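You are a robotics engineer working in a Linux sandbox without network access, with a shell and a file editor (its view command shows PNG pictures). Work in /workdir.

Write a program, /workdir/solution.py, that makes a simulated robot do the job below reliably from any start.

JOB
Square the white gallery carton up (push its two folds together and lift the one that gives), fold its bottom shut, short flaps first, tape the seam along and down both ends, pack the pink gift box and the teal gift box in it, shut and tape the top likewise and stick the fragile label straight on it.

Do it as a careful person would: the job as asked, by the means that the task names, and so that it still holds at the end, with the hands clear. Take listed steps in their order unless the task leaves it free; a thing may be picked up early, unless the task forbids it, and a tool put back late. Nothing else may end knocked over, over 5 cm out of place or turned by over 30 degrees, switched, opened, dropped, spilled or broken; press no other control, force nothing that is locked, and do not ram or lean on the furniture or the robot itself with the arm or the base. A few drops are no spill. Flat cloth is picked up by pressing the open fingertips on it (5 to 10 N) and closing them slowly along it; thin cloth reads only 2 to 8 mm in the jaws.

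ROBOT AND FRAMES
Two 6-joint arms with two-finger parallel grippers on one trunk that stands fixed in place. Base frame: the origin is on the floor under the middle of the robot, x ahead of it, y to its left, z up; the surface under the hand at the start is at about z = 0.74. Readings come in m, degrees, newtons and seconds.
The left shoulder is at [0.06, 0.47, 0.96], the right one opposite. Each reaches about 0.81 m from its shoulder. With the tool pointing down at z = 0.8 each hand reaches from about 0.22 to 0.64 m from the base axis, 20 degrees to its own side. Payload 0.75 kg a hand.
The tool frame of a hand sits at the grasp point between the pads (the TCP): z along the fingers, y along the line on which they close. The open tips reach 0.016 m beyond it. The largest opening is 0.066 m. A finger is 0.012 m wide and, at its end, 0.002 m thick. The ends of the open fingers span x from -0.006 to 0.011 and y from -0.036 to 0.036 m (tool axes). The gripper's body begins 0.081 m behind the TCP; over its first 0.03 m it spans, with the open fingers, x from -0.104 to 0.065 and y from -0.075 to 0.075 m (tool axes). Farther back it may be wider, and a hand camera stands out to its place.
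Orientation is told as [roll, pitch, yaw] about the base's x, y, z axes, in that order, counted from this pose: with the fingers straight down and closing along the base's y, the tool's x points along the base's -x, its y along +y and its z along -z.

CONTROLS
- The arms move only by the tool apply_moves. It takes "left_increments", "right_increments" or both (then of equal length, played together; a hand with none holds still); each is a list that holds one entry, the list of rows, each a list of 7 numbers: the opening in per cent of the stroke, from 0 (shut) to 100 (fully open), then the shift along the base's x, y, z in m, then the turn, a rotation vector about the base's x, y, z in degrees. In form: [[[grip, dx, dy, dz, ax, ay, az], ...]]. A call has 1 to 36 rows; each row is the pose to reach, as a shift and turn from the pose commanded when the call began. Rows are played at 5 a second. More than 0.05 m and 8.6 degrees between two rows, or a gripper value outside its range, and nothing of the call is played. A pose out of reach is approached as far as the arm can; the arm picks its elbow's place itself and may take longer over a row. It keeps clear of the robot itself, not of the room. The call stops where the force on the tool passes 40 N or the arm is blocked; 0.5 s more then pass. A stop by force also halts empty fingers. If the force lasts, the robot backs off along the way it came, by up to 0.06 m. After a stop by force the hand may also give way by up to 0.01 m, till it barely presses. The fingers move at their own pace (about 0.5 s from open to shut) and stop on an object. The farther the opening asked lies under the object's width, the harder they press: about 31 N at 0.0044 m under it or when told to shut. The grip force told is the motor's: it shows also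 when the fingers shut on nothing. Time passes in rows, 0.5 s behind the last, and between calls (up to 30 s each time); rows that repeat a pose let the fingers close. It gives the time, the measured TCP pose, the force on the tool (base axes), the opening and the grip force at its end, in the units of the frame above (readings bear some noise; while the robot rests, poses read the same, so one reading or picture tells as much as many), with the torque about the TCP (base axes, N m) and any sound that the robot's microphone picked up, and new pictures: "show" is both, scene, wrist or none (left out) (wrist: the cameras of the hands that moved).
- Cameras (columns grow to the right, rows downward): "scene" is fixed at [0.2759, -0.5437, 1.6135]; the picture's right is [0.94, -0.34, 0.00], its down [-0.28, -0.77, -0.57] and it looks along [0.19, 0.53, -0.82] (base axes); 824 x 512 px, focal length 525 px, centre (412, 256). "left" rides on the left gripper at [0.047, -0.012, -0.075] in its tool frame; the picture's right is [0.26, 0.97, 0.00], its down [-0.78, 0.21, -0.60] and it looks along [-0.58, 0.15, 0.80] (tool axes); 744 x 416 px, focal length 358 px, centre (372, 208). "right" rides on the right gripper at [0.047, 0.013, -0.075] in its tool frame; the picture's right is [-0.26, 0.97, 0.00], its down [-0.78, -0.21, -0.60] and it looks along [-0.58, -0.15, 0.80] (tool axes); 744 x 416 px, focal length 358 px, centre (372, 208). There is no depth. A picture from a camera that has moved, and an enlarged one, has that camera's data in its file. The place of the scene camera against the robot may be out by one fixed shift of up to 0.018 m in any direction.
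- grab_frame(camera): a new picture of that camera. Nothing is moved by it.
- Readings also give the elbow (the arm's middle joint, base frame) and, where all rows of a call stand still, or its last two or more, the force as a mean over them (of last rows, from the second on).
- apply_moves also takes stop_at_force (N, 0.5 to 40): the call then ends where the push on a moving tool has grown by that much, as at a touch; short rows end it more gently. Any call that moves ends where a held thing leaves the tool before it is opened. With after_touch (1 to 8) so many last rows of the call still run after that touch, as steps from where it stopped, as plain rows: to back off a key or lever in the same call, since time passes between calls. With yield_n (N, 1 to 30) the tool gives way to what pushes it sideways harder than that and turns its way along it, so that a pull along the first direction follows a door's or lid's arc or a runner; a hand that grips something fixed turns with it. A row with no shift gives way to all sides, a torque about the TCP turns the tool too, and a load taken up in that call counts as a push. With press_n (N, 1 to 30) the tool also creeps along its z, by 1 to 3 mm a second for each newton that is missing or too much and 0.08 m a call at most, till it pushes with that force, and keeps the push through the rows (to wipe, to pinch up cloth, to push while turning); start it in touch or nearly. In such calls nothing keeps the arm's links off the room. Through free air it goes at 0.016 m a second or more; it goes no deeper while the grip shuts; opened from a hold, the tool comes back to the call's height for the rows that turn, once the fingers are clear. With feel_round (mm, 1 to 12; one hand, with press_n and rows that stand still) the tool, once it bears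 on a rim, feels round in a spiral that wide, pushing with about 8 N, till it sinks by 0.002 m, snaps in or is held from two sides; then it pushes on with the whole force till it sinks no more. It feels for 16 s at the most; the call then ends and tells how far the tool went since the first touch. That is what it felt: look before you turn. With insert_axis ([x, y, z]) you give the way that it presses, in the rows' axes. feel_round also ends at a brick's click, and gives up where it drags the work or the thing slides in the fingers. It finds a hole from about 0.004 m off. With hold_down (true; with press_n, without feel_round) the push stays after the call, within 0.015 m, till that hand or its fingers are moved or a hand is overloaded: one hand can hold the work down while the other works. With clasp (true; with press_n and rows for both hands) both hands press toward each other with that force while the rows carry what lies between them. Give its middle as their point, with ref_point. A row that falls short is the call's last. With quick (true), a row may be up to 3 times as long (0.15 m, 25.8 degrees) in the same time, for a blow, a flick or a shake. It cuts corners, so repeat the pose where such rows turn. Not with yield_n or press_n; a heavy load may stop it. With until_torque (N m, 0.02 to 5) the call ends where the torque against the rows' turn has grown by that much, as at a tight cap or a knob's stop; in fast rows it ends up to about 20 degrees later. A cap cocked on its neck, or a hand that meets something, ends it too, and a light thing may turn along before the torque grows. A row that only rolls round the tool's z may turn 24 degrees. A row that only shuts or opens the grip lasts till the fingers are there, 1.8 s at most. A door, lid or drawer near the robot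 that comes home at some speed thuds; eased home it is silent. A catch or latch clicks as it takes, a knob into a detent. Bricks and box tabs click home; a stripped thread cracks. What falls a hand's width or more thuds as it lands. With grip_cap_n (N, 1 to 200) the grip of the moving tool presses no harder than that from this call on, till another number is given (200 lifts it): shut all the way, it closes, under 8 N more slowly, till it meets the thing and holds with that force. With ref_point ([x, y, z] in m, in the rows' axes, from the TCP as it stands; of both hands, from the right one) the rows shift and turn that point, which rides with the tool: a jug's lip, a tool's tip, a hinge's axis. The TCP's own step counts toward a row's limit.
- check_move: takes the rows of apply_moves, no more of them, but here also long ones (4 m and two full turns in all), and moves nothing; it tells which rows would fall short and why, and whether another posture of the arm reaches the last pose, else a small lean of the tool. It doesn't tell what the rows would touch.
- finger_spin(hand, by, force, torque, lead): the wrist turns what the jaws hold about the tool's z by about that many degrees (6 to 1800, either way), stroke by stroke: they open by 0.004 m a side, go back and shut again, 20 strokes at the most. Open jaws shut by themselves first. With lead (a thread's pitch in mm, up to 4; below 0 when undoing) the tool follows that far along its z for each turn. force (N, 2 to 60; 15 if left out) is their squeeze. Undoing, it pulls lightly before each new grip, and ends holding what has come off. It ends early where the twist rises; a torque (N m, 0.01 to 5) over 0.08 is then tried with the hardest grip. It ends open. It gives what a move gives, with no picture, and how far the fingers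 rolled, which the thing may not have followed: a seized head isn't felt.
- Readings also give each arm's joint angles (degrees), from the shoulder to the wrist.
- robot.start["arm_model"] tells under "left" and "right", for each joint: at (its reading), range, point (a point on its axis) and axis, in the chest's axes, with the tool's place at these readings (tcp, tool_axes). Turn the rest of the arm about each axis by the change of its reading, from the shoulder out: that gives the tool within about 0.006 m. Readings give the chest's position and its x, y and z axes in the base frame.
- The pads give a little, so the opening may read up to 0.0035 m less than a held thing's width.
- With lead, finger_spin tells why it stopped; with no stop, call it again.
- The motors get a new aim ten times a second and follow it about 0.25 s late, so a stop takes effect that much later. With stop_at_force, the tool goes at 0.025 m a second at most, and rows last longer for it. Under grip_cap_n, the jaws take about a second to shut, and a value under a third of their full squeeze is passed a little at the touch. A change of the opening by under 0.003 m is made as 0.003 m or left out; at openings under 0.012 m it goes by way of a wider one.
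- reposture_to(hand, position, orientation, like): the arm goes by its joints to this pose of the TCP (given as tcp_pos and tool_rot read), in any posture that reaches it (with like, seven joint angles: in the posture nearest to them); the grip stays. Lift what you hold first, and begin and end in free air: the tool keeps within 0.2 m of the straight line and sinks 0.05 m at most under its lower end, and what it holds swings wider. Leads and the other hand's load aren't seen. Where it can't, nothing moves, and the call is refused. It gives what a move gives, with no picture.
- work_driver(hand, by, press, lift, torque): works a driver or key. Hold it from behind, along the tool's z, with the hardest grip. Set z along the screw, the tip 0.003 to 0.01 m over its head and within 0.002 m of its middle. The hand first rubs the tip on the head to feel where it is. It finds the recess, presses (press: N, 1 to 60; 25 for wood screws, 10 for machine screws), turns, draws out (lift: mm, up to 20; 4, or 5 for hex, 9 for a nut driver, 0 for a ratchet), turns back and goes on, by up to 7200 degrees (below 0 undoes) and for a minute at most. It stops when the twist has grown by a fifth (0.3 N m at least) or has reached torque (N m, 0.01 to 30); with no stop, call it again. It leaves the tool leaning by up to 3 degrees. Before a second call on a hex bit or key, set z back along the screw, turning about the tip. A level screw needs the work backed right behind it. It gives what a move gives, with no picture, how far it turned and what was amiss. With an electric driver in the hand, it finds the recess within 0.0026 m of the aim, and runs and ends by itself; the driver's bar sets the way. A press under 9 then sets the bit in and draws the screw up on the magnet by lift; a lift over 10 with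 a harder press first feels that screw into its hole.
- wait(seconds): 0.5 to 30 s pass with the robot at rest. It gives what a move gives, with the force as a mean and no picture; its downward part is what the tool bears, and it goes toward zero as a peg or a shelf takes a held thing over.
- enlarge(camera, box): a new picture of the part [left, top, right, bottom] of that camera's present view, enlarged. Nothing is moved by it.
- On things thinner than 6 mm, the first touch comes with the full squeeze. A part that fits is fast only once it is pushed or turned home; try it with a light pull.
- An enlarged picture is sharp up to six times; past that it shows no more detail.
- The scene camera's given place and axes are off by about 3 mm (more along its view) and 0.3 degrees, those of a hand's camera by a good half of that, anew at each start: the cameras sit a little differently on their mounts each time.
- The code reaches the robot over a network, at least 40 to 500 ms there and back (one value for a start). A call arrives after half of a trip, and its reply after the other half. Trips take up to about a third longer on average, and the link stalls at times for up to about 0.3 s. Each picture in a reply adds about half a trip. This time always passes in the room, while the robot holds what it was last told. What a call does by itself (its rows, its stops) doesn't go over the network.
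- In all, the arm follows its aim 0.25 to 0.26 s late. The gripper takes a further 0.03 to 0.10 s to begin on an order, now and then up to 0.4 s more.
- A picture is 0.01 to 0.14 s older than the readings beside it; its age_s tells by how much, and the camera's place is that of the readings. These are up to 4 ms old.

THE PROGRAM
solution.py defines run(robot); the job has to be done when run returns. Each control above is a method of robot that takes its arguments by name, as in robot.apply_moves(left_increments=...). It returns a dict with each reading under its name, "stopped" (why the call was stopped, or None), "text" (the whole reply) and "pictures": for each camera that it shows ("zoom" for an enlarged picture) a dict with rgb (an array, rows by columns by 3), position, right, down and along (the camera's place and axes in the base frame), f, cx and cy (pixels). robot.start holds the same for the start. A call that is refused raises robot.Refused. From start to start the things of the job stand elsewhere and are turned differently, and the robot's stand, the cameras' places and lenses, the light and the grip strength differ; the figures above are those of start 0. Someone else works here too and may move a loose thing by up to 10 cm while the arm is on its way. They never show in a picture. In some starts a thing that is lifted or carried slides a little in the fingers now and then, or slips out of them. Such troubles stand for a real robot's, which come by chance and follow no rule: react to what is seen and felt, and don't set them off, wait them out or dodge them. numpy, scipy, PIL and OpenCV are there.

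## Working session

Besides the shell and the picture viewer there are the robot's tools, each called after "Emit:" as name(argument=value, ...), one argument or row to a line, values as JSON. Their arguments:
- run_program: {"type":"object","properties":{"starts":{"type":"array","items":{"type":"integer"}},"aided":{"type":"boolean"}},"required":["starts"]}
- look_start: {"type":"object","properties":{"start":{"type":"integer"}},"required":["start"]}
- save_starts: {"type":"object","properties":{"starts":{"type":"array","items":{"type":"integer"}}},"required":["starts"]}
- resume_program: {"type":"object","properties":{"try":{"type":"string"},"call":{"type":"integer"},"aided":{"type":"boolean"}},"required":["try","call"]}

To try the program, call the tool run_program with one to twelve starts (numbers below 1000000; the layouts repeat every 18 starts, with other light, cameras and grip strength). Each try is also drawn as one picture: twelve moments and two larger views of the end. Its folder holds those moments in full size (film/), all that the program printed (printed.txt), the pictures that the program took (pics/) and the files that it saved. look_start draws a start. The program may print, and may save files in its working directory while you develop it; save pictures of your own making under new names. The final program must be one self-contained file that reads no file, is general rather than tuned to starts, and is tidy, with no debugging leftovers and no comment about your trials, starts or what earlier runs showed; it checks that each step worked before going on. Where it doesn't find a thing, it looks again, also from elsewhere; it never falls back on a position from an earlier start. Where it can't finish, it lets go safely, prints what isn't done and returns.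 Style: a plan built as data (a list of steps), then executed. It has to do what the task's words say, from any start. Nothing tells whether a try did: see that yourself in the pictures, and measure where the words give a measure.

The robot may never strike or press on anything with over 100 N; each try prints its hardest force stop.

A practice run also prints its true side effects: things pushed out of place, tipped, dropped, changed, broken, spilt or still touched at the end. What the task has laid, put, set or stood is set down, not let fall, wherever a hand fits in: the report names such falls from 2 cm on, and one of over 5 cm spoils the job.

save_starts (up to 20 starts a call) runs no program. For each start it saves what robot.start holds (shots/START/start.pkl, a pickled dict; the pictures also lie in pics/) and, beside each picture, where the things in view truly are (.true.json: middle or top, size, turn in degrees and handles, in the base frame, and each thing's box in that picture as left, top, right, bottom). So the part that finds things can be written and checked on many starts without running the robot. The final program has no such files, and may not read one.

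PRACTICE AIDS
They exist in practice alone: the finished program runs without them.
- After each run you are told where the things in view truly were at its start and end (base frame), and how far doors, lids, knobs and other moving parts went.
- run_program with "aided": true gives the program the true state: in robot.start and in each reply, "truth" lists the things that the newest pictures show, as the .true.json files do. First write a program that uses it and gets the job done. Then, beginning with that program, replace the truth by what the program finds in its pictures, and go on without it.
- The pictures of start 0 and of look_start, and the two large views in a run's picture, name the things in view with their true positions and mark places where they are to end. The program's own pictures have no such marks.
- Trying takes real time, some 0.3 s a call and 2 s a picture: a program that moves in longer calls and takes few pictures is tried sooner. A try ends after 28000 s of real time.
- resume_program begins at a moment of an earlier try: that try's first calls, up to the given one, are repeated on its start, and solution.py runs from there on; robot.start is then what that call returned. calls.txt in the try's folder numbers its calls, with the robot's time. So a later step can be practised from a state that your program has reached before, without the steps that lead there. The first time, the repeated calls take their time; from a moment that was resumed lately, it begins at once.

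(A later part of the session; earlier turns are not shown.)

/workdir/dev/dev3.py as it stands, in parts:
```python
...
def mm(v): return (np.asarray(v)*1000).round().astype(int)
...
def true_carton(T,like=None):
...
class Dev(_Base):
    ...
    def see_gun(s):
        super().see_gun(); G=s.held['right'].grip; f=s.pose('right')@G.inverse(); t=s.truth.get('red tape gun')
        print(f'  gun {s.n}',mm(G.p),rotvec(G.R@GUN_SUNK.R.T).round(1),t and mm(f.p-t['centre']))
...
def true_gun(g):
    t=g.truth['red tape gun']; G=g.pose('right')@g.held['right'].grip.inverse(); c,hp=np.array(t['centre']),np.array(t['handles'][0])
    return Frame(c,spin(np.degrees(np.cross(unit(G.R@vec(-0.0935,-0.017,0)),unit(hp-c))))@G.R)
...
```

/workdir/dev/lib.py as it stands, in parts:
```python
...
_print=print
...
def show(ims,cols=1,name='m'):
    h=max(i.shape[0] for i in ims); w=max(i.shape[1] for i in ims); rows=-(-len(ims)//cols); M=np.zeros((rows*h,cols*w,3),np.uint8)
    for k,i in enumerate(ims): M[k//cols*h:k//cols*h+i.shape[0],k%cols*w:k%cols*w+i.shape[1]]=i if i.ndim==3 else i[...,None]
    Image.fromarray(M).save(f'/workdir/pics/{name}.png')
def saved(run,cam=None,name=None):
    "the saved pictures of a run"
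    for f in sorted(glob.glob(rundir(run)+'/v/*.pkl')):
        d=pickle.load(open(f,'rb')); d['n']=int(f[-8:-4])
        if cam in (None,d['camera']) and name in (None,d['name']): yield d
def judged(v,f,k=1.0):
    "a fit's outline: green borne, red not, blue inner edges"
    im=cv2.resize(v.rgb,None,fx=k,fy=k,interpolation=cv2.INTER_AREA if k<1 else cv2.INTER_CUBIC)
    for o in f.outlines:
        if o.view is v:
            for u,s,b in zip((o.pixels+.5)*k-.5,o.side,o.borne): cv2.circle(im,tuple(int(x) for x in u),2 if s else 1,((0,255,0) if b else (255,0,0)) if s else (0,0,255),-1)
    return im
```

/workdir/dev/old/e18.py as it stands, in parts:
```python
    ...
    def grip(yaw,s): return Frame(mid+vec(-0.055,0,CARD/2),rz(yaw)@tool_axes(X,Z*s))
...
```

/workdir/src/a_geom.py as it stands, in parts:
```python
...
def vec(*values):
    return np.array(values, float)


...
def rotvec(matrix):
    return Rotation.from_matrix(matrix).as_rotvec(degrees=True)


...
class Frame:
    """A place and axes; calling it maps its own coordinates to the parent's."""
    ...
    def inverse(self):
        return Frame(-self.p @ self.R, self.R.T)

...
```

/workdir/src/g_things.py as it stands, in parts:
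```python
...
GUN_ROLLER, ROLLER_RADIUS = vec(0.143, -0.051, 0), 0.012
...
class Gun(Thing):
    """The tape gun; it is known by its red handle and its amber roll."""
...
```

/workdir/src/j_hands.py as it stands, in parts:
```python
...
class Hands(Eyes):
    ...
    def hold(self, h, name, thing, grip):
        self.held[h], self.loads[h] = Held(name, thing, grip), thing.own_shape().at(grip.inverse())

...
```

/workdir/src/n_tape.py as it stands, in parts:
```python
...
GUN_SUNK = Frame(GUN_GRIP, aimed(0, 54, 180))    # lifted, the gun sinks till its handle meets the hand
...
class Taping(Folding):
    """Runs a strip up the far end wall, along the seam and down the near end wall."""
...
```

View /workdir/pics/m.png

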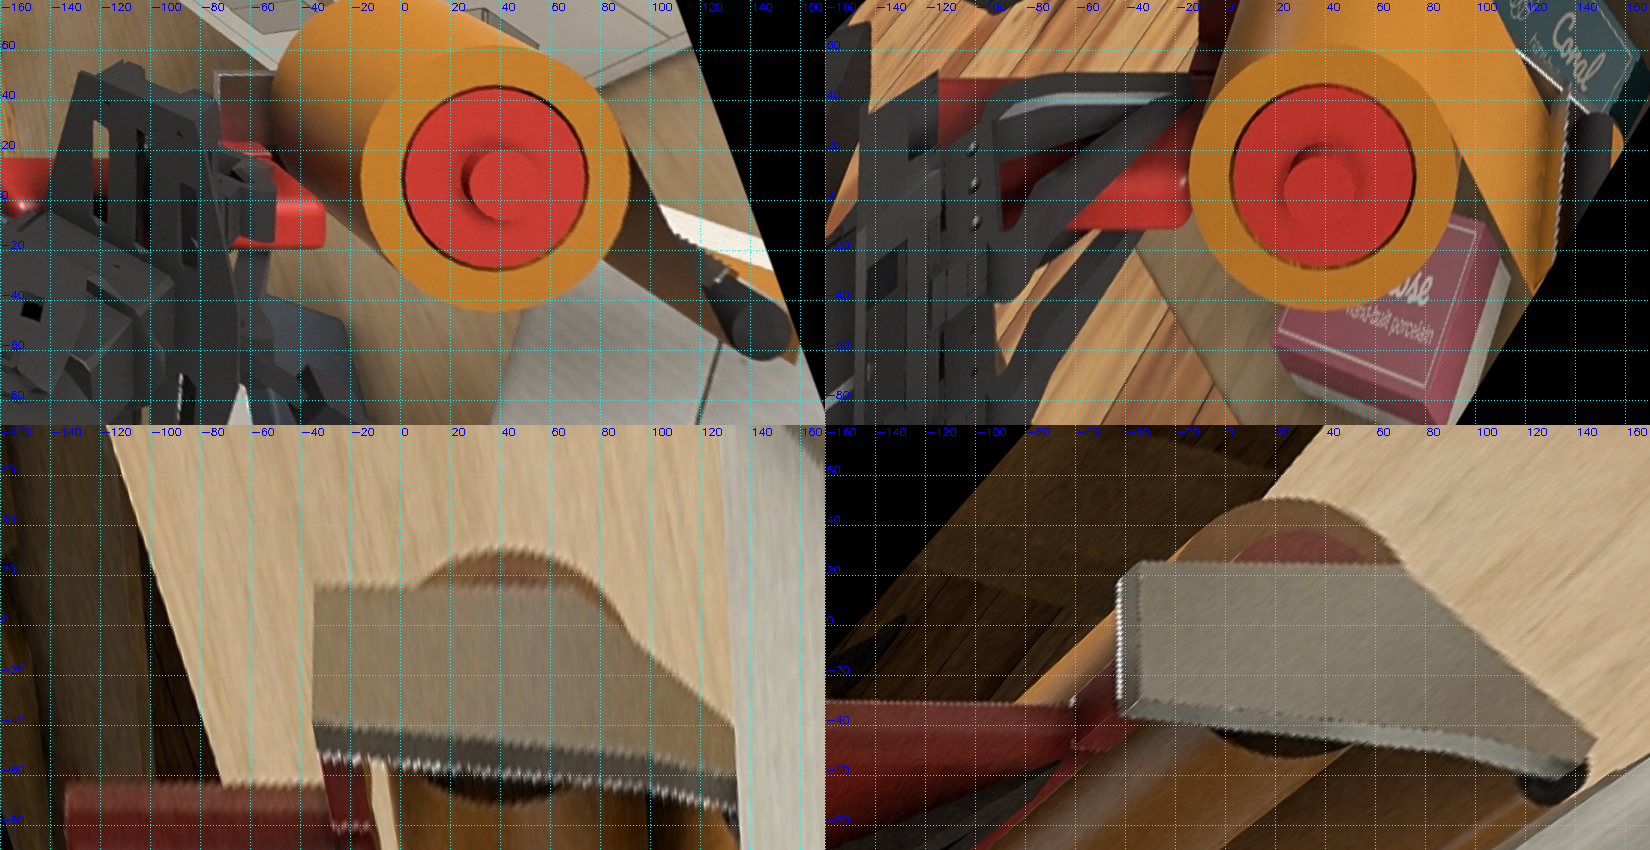

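```bash
cd /workdir; cat > dev/evalg.py <<'E'
"evalg.py runs...: see_gun on saved pictures, from the plain prior"
exec(open('/workdir/dev/lib.py').read())
ims=[]
for run in [a for a in sys.argv[1:] if a[0].isdigit()]:
    D=[d for d in saved(run,None,'gun') if 'gun' not in d['things'] and 'red tape gun' in d['truth']]
    for a,b in zip(D[::2],D[1::2]):
        g=Dev.__new__(Dev); g.held={}; g.loads={}; gun=Gun(Frame(Z*0)); g.hold('right','gun',gun,GUN_SUNK); g.truth=b['truth']; g.n=b['n']
        pose=a['pose']['right']; g.pose=g.aim=lambda h:pose; g.picture=lambda c,*x:{'scene':a,'left':b}[c]['view']
        fits=[]; F=Fit
        class Fit2(F):
            def __init__(s,*x,**k): super().__init__(*x,**k); fits.append(s)
        Fit=Fit2
        try: Taping.see_gun(g)
        except Trouble as t: _print('   ',t)
        Fit=F; G=pose@g.held['right'].grip.inverse(); T=true_gun(g); C=a['things']['carton']
        try: gauge=(C.frame.p-true_carton(a['truth']).frame.p)*vec(1,1,0)
        except Exception: gauge=0*Z
        f=max(fits,key=lambda f:f.borne)
        _print(run,b['n'],f'b{f.borne:.2f}','roller error',mm((G(GUN_ROLLER)-T(GUN_ROLLER)-gauge)@T.R),'turn',rotvec(G.R.T@T.R).round(1),'gauge',mm(gauge)[:2])
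        if str(b['n']) in os.environ.get('SHOW','').split(): ims+=[judged(d['view'],f,0.8) for d in (a,b)]
if ims: show(ims,2)
E
SHOW="281 267" python3 dev/evalg.py 104_start4 102_start2 102_start0 102_start1 103_start3
```

```text
104_start4 261 b0.73 roller error [ 2 -3  2] turn [-0.2  1.   1.3] gauge [-3  0]
104_start4 281 b0.96 roller error [-2 -6  1] turn [ 0.  -0.2  2.6] gauge [-3  0]
104_start4 314 b0.73 roller error [2 0 0] turn [ 0.1 -0.7  1. ] gauge [-3  0]
104_start4 369 b0.75 roller error [ 2 -3  1] turn [-0.1  0.8  1.2] gauge [-3  0]
104_start4 389 b0.97 roller error [-2 -7 -1] turn [ 0.1 -0.7  2.8] gauge [-3  0]
    the gun was not seen in the hand
102_start2 75 b0.14 roller error [-222 -150  315] turn [-8.1 44.5 -1.8] gauge [-4  1]
102_start2 254 b0.70 roller error [ 3 -1  7] turn [-0.1  0.8  0. ] gauge [-3  1]
    the gun was not seen in the hand
102_start2 267 b0.43 roller error [-10  -2  -6] turn [ 0.2 -1.   0.7] gauge [-3  1]
    the gun was not seen in the hand
102_start2 315 b0.53 roller error [-22  -4  19] turn [-0.8  4.6  1.3] gauge [-3  0]
    the gun was not seen in the hand
102_start0 66 b0.00 roller error [-251  150  259] turn [ -5.5  30.3 -39.1] gauge [-1 -1]
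102_start0 249 b0.74 roller error [5 3 2] turn [-0.1  0.3 -0.9] gauge [-2 -2]
102_start0 262 b0.86 roller error [ 1 -6 -3] turn [ 0.2 -1.4  1.7] gauge [-1 -2]
102_start0 283 b0.86 roller error [ 2 -1  0] turn [-0.   0.2  0.8] gauge [-2 -2]
102_start0 335 b0.69 roller error [6 8 0] turn [ 0.  -0.1 -2.3] gauge [-1 -1]
102_start0 348 b0.86 roller error [ 3 -6 -2] turn [ 0.2 -0.9  1.5] gauge [-1 -1]
102_start0 654 b0.77 roller error [2 0 3] turn [-0.   0.1  0.5] gauge [-1  0]
102_start0 667 b0.88 roller error [ 1 -5 -1] turn [ 0.2 -1.1  1.6] gauge [-1  0]
102_start0 689 b0.91 roller error [ 1 -4  0] turn [ 0.1 -0.3  1.5] gauge [-1  0]
    the gun was not seen in the hand
102_start1 57 b0.00 roller error [-320  250  251] turn [ -4.9  26.7 -42.3] gauge [-3  0]
102_start1 259 b0.70 roller error [2 1 1] turn [ 0.  -0.1 -0.5] gauge [-3 -1]
102_start1 271 b0.96 roller error [ 2 -6 -1] turn [ 0.1 -0.8  1.5] gauge [-3 -1]
102_start1 292 b0.89 roller error [ 2 -1  1] turn [ 0.  -0.1  0.4] gauge [-4 -2]
102_start1 576 b0.82 roller error [-3 -4  5] turn [-0.2  0.8  1.2] gauge [-3 -1]
102_start1 589 b0.97 roller error [ 2 -4 -1] turn [ 0.2 -0.9  0.9] gauge [-3 -1]
102_start1 611 b0.86 roller error [ 1 -3  2] turn [ 0.  -0.1  1.1] gauge [-3 -1]
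103_start3 241 b0.65 roller error [ 3  1 -1] turn [ 0.1 -0.4  0.1] gauge [-1 -6]
103_start3 261 b0.92 roller error [ 2 -8 -5] turn [ 0.2 -1.3  2.1] gauge [-1 -6]
103_start3 293 b0.76 roller error [-2 -9 -4] turn [ 0.  -0.   1.9] gauge [-1 -6]
```

```bash
cd /workdir; ls; wc -c src/*.py; cat src/g_things.py src/h_sight.py
```

```text
__pycache__
dev
pics
runs
shots
solution.py
src
src_098
start0
  3592 src/a_geom.py
  5137 src/b_arm.py
  4135 src/c_view.py
 10846 src/d_rig.py
  8434 src/e_space.py
  4350 src/f_mover.py
  9387 src/g_things.py
  8901 src/h_sight.py
 12129 src/i_eyes.py
  4681 src/j_hands.py
  7564 src/k_square.py
  5409 src/l_turn.py
  6997 src/m_fold.py
 11172 src/n_tape.py
  8017 src/o_pack.py
  3913 src/p_job.py
114664 total
# ------------------------------------------------------------------ things

LENGTH, WIDTH, HEIGHT = 0.2, 0.14, 0.1       # the carton, between its creases
FLAP, CARD, INSET = 0.07, 0.0035, 0.003
SHORT, LONG, SIDES = (0, 180), (90, 270), (0, 90, 180, 270)
CREASE = {0: 0.047, 90: 0.051, 180: 0.047, 270: 0.051}    # from the middle of each wall
GIFTS = 'pink gift box', 'teal gift box'
GIFT = vec(0.125, 0.056, 0.034)
GIFT_SHAPE = Boxes.spanning((-GIFT[0] / 2, GIFT[0] / 2, -GIFT[1] / 2, GIFT[1] / 2, 0, GIFT[2]))
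GIFT_LID = Boxes.spanning((-GIFT[0] / 2, GIFT[0] / 2, -GIFT[1] / 2, GIFT[1] / 2, 0.014, GIFT[2]))
# The label: x toward its red band. Its feeder has the same frame.
LABEL_END = 0.057
LABEL_SHAPE = Boxes.spanning((-LABEL_END, LABEL_END, -0.038, 0.038, -0.0005, 0))
LABEL_WHITE = Boxes.spanning((-LABEL_END, 0.0365, -0.038, 0.038, -0.0005, 0))
LABEL_BAND = Boxes.spanning((0.0365, LABEL_END, -0.038, 0.038, -0.0005, 0))
FEEDER_TOP = 0.075
FEEDER_SHAPE = Boxes.join([Boxes.spanning((-0.022, 0.085, -0.058, 0.058, -FEEDER_TOP, -0.002)), LABEL_WHITE])
BOARD_SHAPE = Boxes.spanning(*[(0.03 * k, 0.3, -1, 1, 0.09 * k, 0.09 * k + 0.09) for k in range(3)])
CLUTTER_SHAPE = Boxes.spanning((0.2, 1, -1, 1, 0, 0.11))    # where things may stand that are not yet found
# The tape gun, lying on its side: x toward the nose, z along the rollers.
GUN_ROLL, ROLL_RADIUS, HUB_RADIUS, TAPE_HALF = vec(0.036, 0.0105, 0), 0.054, 0.037, 0.024
GUN_ROLLER, ROLLER_RADIUS = vec(0.143, -0.051, 0), 0.012
GUN_HANDLE = Boxes.spanning((-0.15, -0.023, -0.0275, -0.007, -0.016, 0.013))
GUN_SHAPE = Boxes.join([GUN_HANDLE, Boxes.spanning(
    (-0.016, 0.092, -0.03, 0.047, -0.029, 0.029), (0, 0.076, -0.046, 0.063, -0.029, 0.029),
    (0.09, 0.134, -0.055, 0, -0.029, 0.026), (0.131, 0.155, -0.0635, -0.0395, -0.029, 0.026))])


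class Thing:
    """A rigid thing: its frame, its shape in that frame, its colour, and the part that has this colour."""
    spread = 0.01, 0.01, 4    # how far a fit may take the parameters of varied()

    def __init__(self, frame, shape, colour=None, coloured=None, period=360):
        self.frame, self.shape, self.colour, self.coloured = frame, shape, colour, coloured
        self.period = period    # turned by so much, it looks the same

    def boxes(self):
        return self.shape.at(self.frame)

    def body(self):
        return self.boxes() if self.coloured is None else self.coloured.at(self.frame)

    def coloured_toward(self, eye, points):
        """Whether the eye, looking toward each point, sees the thing's colour."""
        return self.body().hide(eye, points, 9)

    def edges(self):
        return self.body().edges(0.005)

    def at(self, frame):
        thing = copy.copy(self)
        thing.frame = frame
        return thing

    def moved(self, x, y, turn):
        return self.at(self.frame.turned(rz(turn), self.frame.p) + vec(x, y, 0))

    def varied(self, parameters):
        return self.moved(*parameters)

    def on_table(self):
        return self.at(self.frame + Z * (TABLE_TOP - self.boxes().lowest()))

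    def own_shape(self):
        return self.boxes().at(self.frame.inverse())


class Gun(Thing):
    """The tape gun; it is known by its red handle and its amber roll."""

    def __init__(self, frame):
        turns = rz(np.arange(0, 180, 15))
        roll = Boxes(np.tile(GUN_ROLL, (len(turns), 1)), turns, vec(ROLL_RADIUS, 0.1316 * ROLL_RADIUS, TAPE_HALF))
        super().__init__(frame, GUN_SHAPE, 'glowing', Boxes.join([GUN_HANDLE, roll]))

    def edges(self):
        turns = rz(np.arange(0, 360, 7.5))
        rings = [(GUN_ROLL + radius * turns[..., 0] + Z * z, turns[..., 1]) for radius, z in
                 ((ROLL_RADIUS, TAPE_HALF), (ROLL_RADIUS, -TAPE_HALF), (HUB_RADIUS, TAPE_HALF))]
        points, ways = map(np.concatenate, zip(GUN_HANDLE.edges(0.008), *rings))
        return self.frame(points), ways @ self.frame.R.T


class Carton(Thing):
    """The carton. Its frame lies in its middle, x along the seams, z toward the flaps in work.
    A wall is named by the heading of its outer face, a flap by its wall and its end (1 upper, -1 lower).
    Skew is how far the short walls are turned from square; flap angles count inward from straight."""

    def __init__(self, frame, skew, flaps, front):
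        super().__init__(frame, None, 'white', period=180)
        self.skew, self.flaps, self.front = skew, flaps, front

    @property
    def spread(self):
        """A flap stays straight until it is bent; the carton can rock only where it stands on its flaps."""
        in_work = self.frame.R[2, 2] > 0.7 and not self.is_shut(1)
        flaps = [10 if end == 1 and in_work or 4 < self.flaps[side, end] < 80 else 0.3 for end in (1, -1) for side in SIDES]
        rock = 0.8 if abs(self.frame.R[2, 2]) > 0.7 else 0.05
        return 0.01, 0.01, 4, rock, rock, 5, *flaps

    def is_shut(self, end):
        return min(self.flaps[side, end] for side in LONG) >= 85

    def bent(self, flaps, skew=None):
        return Carton(self.frame, self.skew if skew is None else skew, {**self.flaps, **flaps}, self.front)

    def varied(self, p):
        flaps = zip([(side, end) for end in (1, -1) for side in SIDES], p[6:])
        carton = self.bent({flap: self.flaps[flap] + change for flap, change in flaps}, self.skew + p[5])
        rocked = spin(vec(p[3], p[4], 0) + rotvec(self.level().R @ self.frame.R.T))
        return carton.at(self.frame.turned(rocked, self.frame.p)).moved(*p[:3]).on_table()

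    def level(self):
        """The nearest frame in which it rests flat on an end or a wall."""
        ups = [self.frame.R[:, 2], -self.frame.R[:, 2]] + [self.wall(side).R[:, 0] for side in SIDES]
        up = max(ups, key=lambda v: v[2])
        return Frame(self.frame.p, Rotation.align_vectors(Z, up)[0].as_matrix() @ self.frame.R)

    def base(self):
        """The middle of the front wall's inner face: x away from the upper flaps, z into the carton."""
        return self.wall(self.front) @ Frame(-X * CARD / 2, -np.column_stack([Z, Y, X]))

    def sheared(self, skew):
        """The carton with another skew, its front wall left where it is."""
        carton = self.bent({}, skew)
        return carton.at(carton.frame + (self.base().p - carton.base().p))

    def from_other_end(self):
        """The same carton, with z toward its other flaps."""
        return Carton(Frame(self.frame.p, self.frame.R @ rx(180)), -self.skew,
                      {(-side % 360, -end): angle for (side, end), angle in self.flaps.items()}, -self.front % 360)

    def facing(self, way):
        """The same carton, with x the way along its seams that is nearer to this one."""
        if self.frame.R[:, 0] @ way >= 0:
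            return self
        return Carton(Frame(self.frame.p, self.frame.R @ rz(180)), self.skew,
                      {((side + 180) % 360, end): angle for (side, end), angle in self.flaps.items()},
                      (self.front + 180) % 360)

    def wall(self, side):
        """A wall's frame: x out of its face, z toward the upper flaps."""
        if side in SHORT:
            R, middle = rz(side + self.skew), rz(side) @ X * LENGTH / 2
        else:
            R, middle = rz(side), rz(side + self.skew) @ X * WIDTH / 2
        return self.frame @ Frame(middle + R @ X * CARD / 2, R)

    def flap(self, side, end=1, angle=None):
        """A flap's frame: x out of its face, z from its crease to its edge."""
        angle = self.flaps[side, end] if angle is None else angle
        return self.wall(side) @ Frame(Z * end * CREASE[side], rx(90 - 90 * end) @ ry(-angle))

    def boxes(self):
        parts = []
        for side in SIDES:
            half = (WIDTH if side in SHORT else LENGTH) / 2
            wall = Boxes.spanning((-CARD / 2, CARD / 2, -half, half, -CREASE[side], CREASE[side]))
            flap = Boxes.spanning((-CARD / 2, CARD / 2, INSET - half, half - INSET, 0, FLAP))
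            parts += [wall.at(self.wall(side))] + [flap.at(self.flap(side, end)) for end in (1, -1)]
        return Boxes.join(parts)

    def body(self):
        """It is too dark inside to see through the middle."""
        across = WIDTH / 2 * cosd(self.skew)
        return Boxes.join([self.boxes(), Boxes.spanning((-LENGTH / 2, LENGTH / 2, -across, across, -0.001, 0.001)).at(self.frame)])

    def coloured_toward(self, eye, points):
        """The cut edges of the flaps are brown, and so is the tape on a shut end."""
        body = self.body()
        entries = body.entries(eye, points)
        box = entries.max(-1).argmin(0)
        entry = entries[box, np.arange(len(points))]
        hit = eye + (points - eye) * np.minimum(entry.max(-1, keepdims=True), 9)
        outer = ((hit - body.middle[box]) * body.axes[box, :, 2]).sum(1) > 0.004 - FLAP / 2
        cut = (box % 3 > 0) & (entry.argmax(-1) > 0) & outer
        _, y, z = self.frame.local(hit).T
        taped = (np.abs(y) < TAPE_HALF) & np.where(z > 0, self.is_shut(1), self.is_shut(-1))
        return np.isfinite(entry[:, 0]) & (box < 12) & ~cut & ~taped

    def edges(self):
        return self.boxes().edges(0.01)


def flat_carton():
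    """The carton as it comes: on its front wall, with its bottom flaps toward the robot."""
    flaps = {(side, end): 0.0 for side in SIDES for end in (1, -1)}
    return Carton(Frame(vec(0, 0, 0), np.column_stack([Y, -Z, -X])), -88.0, flaps, 90).on_table()


# ------------------------------------------------- fitting shapes to pictures

STEPS = 24    # samples on either side of an edge
SURE = 0.7    # the share of a thing's border that has to be borne out


class Outline:
    """The edges of a thing that one view shows: pixels, normals, and on which side the thing lies."""

    def __init__(self, view, thing):
        points, ways = thing.edges()
        body, eye = thing.body(), view.frame.p
        index = np.nonzero(view.shows(points))[0]
        index = index[~body.grown(-0.0003).hide(eye, points[index])]
        along = view.project(points[index] + 0.001 * ways[index]) - view.project(points[index])
        scale = view.f / view.frame.local(points[index])[:, 2]
        clear = np.linalg.norm(along, axis=1) > 0.00025 * scale
        self.view, self.index, self.scale = view, index[clear], scale[clear]
        self.points, self.along = points[self.index], unit(along[clear])
        self.pixels, self.normals = view.project(self.points), self.along[:, ::-1] * vec(1, -1)
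        beside = self.pixels + np.multiply.outer(vec(-0.002, -0.0005, 0.0005, 0.002), self.normals * self.scale[:, None])
        coloured = thing.coloured_toward(eye, eye + view.rays(beside.reshape(-1, 2))).reshape(4, -1)
        self.side = np.trunc(vec(1, 1, -1, -1) @ coloured / 2)

    def offsets(self, points, frame=None):
        """How far across its edge each point of another pose of the thing appears, in metres."""
        return ((self.view.project(points[self.index], frame) - self.pixels) * self.normals).sum(1) / self.scale

    def profiles(self, colour, reach):
        """Across each edge: how much the picture looks like an edge there, and like the thing's border."""
        across = np.linspace(-reach, reach, 2 * STEPS + 1) * self.scale[:, None]
        lines = self.pixels[:, None] + across[..., None] * self.normals[:, None]
        gap = np.maximum(0.8, 1.5 * reach / STEPS * self.scale)[:, None, None] * self.normals[:, None]
        run = (0.0012 * self.scale)[:, None, None] * self.along[:, None]
        change = sum(self.view.tint(lines + gap + k * run) - self.view.tint(lines - gap + k * run) for k in (-1, 0, 1))
        strength = np.linalg.norm(change * vec(1, 1.5, 1.5), axis=-1) / 3
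        like = sum(self.view.likeness(colour, lines - k * gap) - self.view.likeness(colour, lines + k * gap)
                   for k in (0.5, 1.5, 3)) / 3
        seen = self.view.within(lines)
        return seen * strength / (strength + 0.15), seen * like * self.side[:, None]

    def judge(self, colour):
        """Marks the points at which the picture has an edge, and those at which it has the thing's border.
        Gives the evidence for the outline as a whole."""
        edge, border = (profile[:, STEPS - 2:STEPS + 3].max(1) for profile in self.profiles(colour, 0.014))
        self.sharp, self.borne = edge > 0.4, border > 0.25
        return (edge - 0.35).sum() + (border - 0.25 * np.abs(self.side)).sum()


def climb(profiles, slopes, start, reach):
    """The change of parameters, in spreads, that lays the edges best on their profiles."""
    random, n = np.random.default_rng(0), len(start)
    slopes = (slopes * STEPS / reach).astype(np.float32)
    rows = np.arange(len(profiles), dtype=np.float32)
    profiles = profiles.astype(np.float32)

    def score(changes):
        columns = STEPS + changes.astype(np.float32) @ slopes.T
        values = cv2.remap(profiles, columns, np.broadcast_to(rows, columns.shape).copy(), cv2.INTER_LINEAR,
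                           borderValue=0.1)
        return values.sum(1) - ((start + changes) ** 2).sum(1)

    moving = np.maximum((np.abs(slopes) > 0.2 * np.abs(slopes).max(0)).mean(0), 0.02) ** -0.5
    metric = (slopes * moving).T @ (slopes * moving) / len(slopes) / (0.35 * STEPS) ** 2 + np.eye(n)
    spread = np.linalg.inv(metric)
    best, cover = np.zeros(n), spread
    for _ in range(12):
        changes = random.multivariate_normal(best, cover, 300)
        elite = changes[np.argsort(-score(changes))[:30]]
        cover = 0.3 * cover + 0.7 * (elite - best).T @ (elite - best) / len(elite) * 0.7
        best = elite.mean(0)
    for size in (2.0, 0.3):
        for k in range(n):
            changes = best + np.outer(np.linspace(-size, size, 41), np.eye(n)[k]) / np.sqrt(metric[k, k])
            best = changes[np.argmax(score(changes))]
    return best


class Fit:
    """build(parameters), fitted to views. Borne is the share of the thing's border that the pictures
    bear out; slack is how loosely they fix each parameter, in spreads."""

    def __init__(self, build, spread, views, reaches=(0.024, 0.009, 0.004)):
        spread = np.asarray(spread, float)
        p, self.borne, self.merit, self.slack = np.zeros(len(spread)), 0.0, 0.0, np.ones(len(spread))
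        for reach in reaches + (None,):
            self.thing = build(p * spread)
            self.outlines = [o for o in (Outline(view, self.thing) for view in views) if len(o.index)]
            border = sum(np.abs(o.side).sum() for o in self.outlines)
            if border < 8:
                return
            nudged = [build((p + 0.01 * e) * spread).edges()[0] for e in np.eye(len(p))]
            slopes = np.concatenate([np.column_stack([o.offsets(points) / 0.01 for points in nudged])
                                     for o in self.outlines])
            if reach:
                profiles = np.concatenate([sum(o.profiles(self.thing.colour, reach)) for o in self.outlines])
                p = p + climb(profiles, slopes, p, reach)
        for o in self.outlines:
            o.judge(self.thing.colour)
        widest = max(self.outlines, key=lambda o: np.abs(o.side).sum())
        self.borne = max(sum(o.borne.sum() for o in self.outlines) / border,
                         widest.borne.sum() / (np.abs(widest.side).sum() + 5))
        firm = slopes[np.concatenate([o.sharp | o.borne for o in self.outlines])] / 0.004
        self.slack = np.sqrt(np.diag(np.linalg.inv(firm.T @ firm + np.eye(len(p)))))
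        self.merit = self.sure() + self.borne + len(firm) / (len(slopes) + 20)

    def sure(self):
        return self.borne > SURE and self.slack[:3].max() < 0.4


def border_contrast(thing, views, shifts):
    """For each shift of the thing, how well its colour ends at its border, from -1 to 1."""
    score, count = np.zeros(len(shifts)), np.zeros(len(shifts))
    (points, ways), body = thing.edges(), thing.body()
    some = np.linspace(0, len(points) - 1, min(len(points), 240)).astype(int)
    points, ways = points[some], ways[some]
    tiles = np.round(shifts / 0.12) @ vec(1, 100, 0)
    for view in views:
        for tile in np.unique(tiles):
            here = tiles == tile
            eye = view.frame.p - shifts[here].mean(0)
            aside = unit(np.cross(ways, points - eye))
            behind, ahead = (body.hide(eye, points + s * 0.0007 * aside, 9) for s in (-1, 1))
            border = behind != ahead
            if not border.any():
                continue
            outward = aside[border] * np.where(behind[border], 0.007, -0.007)[:, None]
            inner, outer = (view.project(points[border] + s * outward + shifts[here, None]) for s in (-1, 1))
            seen = view.open_at(inner) & view.open_at(outer)
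            contrast = view.likeness(thing.colour, inner) - view.likeness(thing.colour, outer)
            score[here] += (seen * contrast).mean(1)
            count[here] += seen.mean(1)
    return score / (np.maximum(count, 0.6) + 0.2)


def locate(guesses, views, shifts, most=5):
    """The likeliest shifted guesses, no two of them alike."""
    found = []
    for thing in guesses:
        middles = thing.body().middle
        pixels = [view.project(middles[::len(middles) // 3 + 1] + shifts[:, None]) for view in views]
        likely = shifts[np.max([view.open_at(p) * view.likeness(thing.colour, p)
                                for view, p in zip(views, pixels)], axis=(0, 2)) > 0.5]
        if len(likely):
            scores = border_contrast(thing, views, likely)
            found.append((scores.max(), thing.at(thing.frame + likely[np.argmax(scores)])))
    best = []
    for _, thing in sorted(found, key=lambda f: -f[0]):
        if not any(np.abs(thing.edges()[0] - better.edges()[0]).max() < 0.025 for better in best):
            best.append(thing)
        if len(best) == most:
            break
    return best


def evidence(thing, views):
    return sum(outline.judge(thing.colour) for outline in (Outline(view, thing) for view in views) if len(outline.index))


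def best_fit(things, views):
    return max((Fit(thing.varied, thing.spread, views) for thing in things), key=lambda fit: fit.merit, default=None)


def grid(xs, ys, step):
    x, y = np.meshgrid(np.arange(xs[0], xs[1] + 1e-6, step), np.arange(ys[0], ys[1] + 1e-6, step))
    return np.column_stack([x.ravel(), y.ravel(), np.zeros(x.size)])
```

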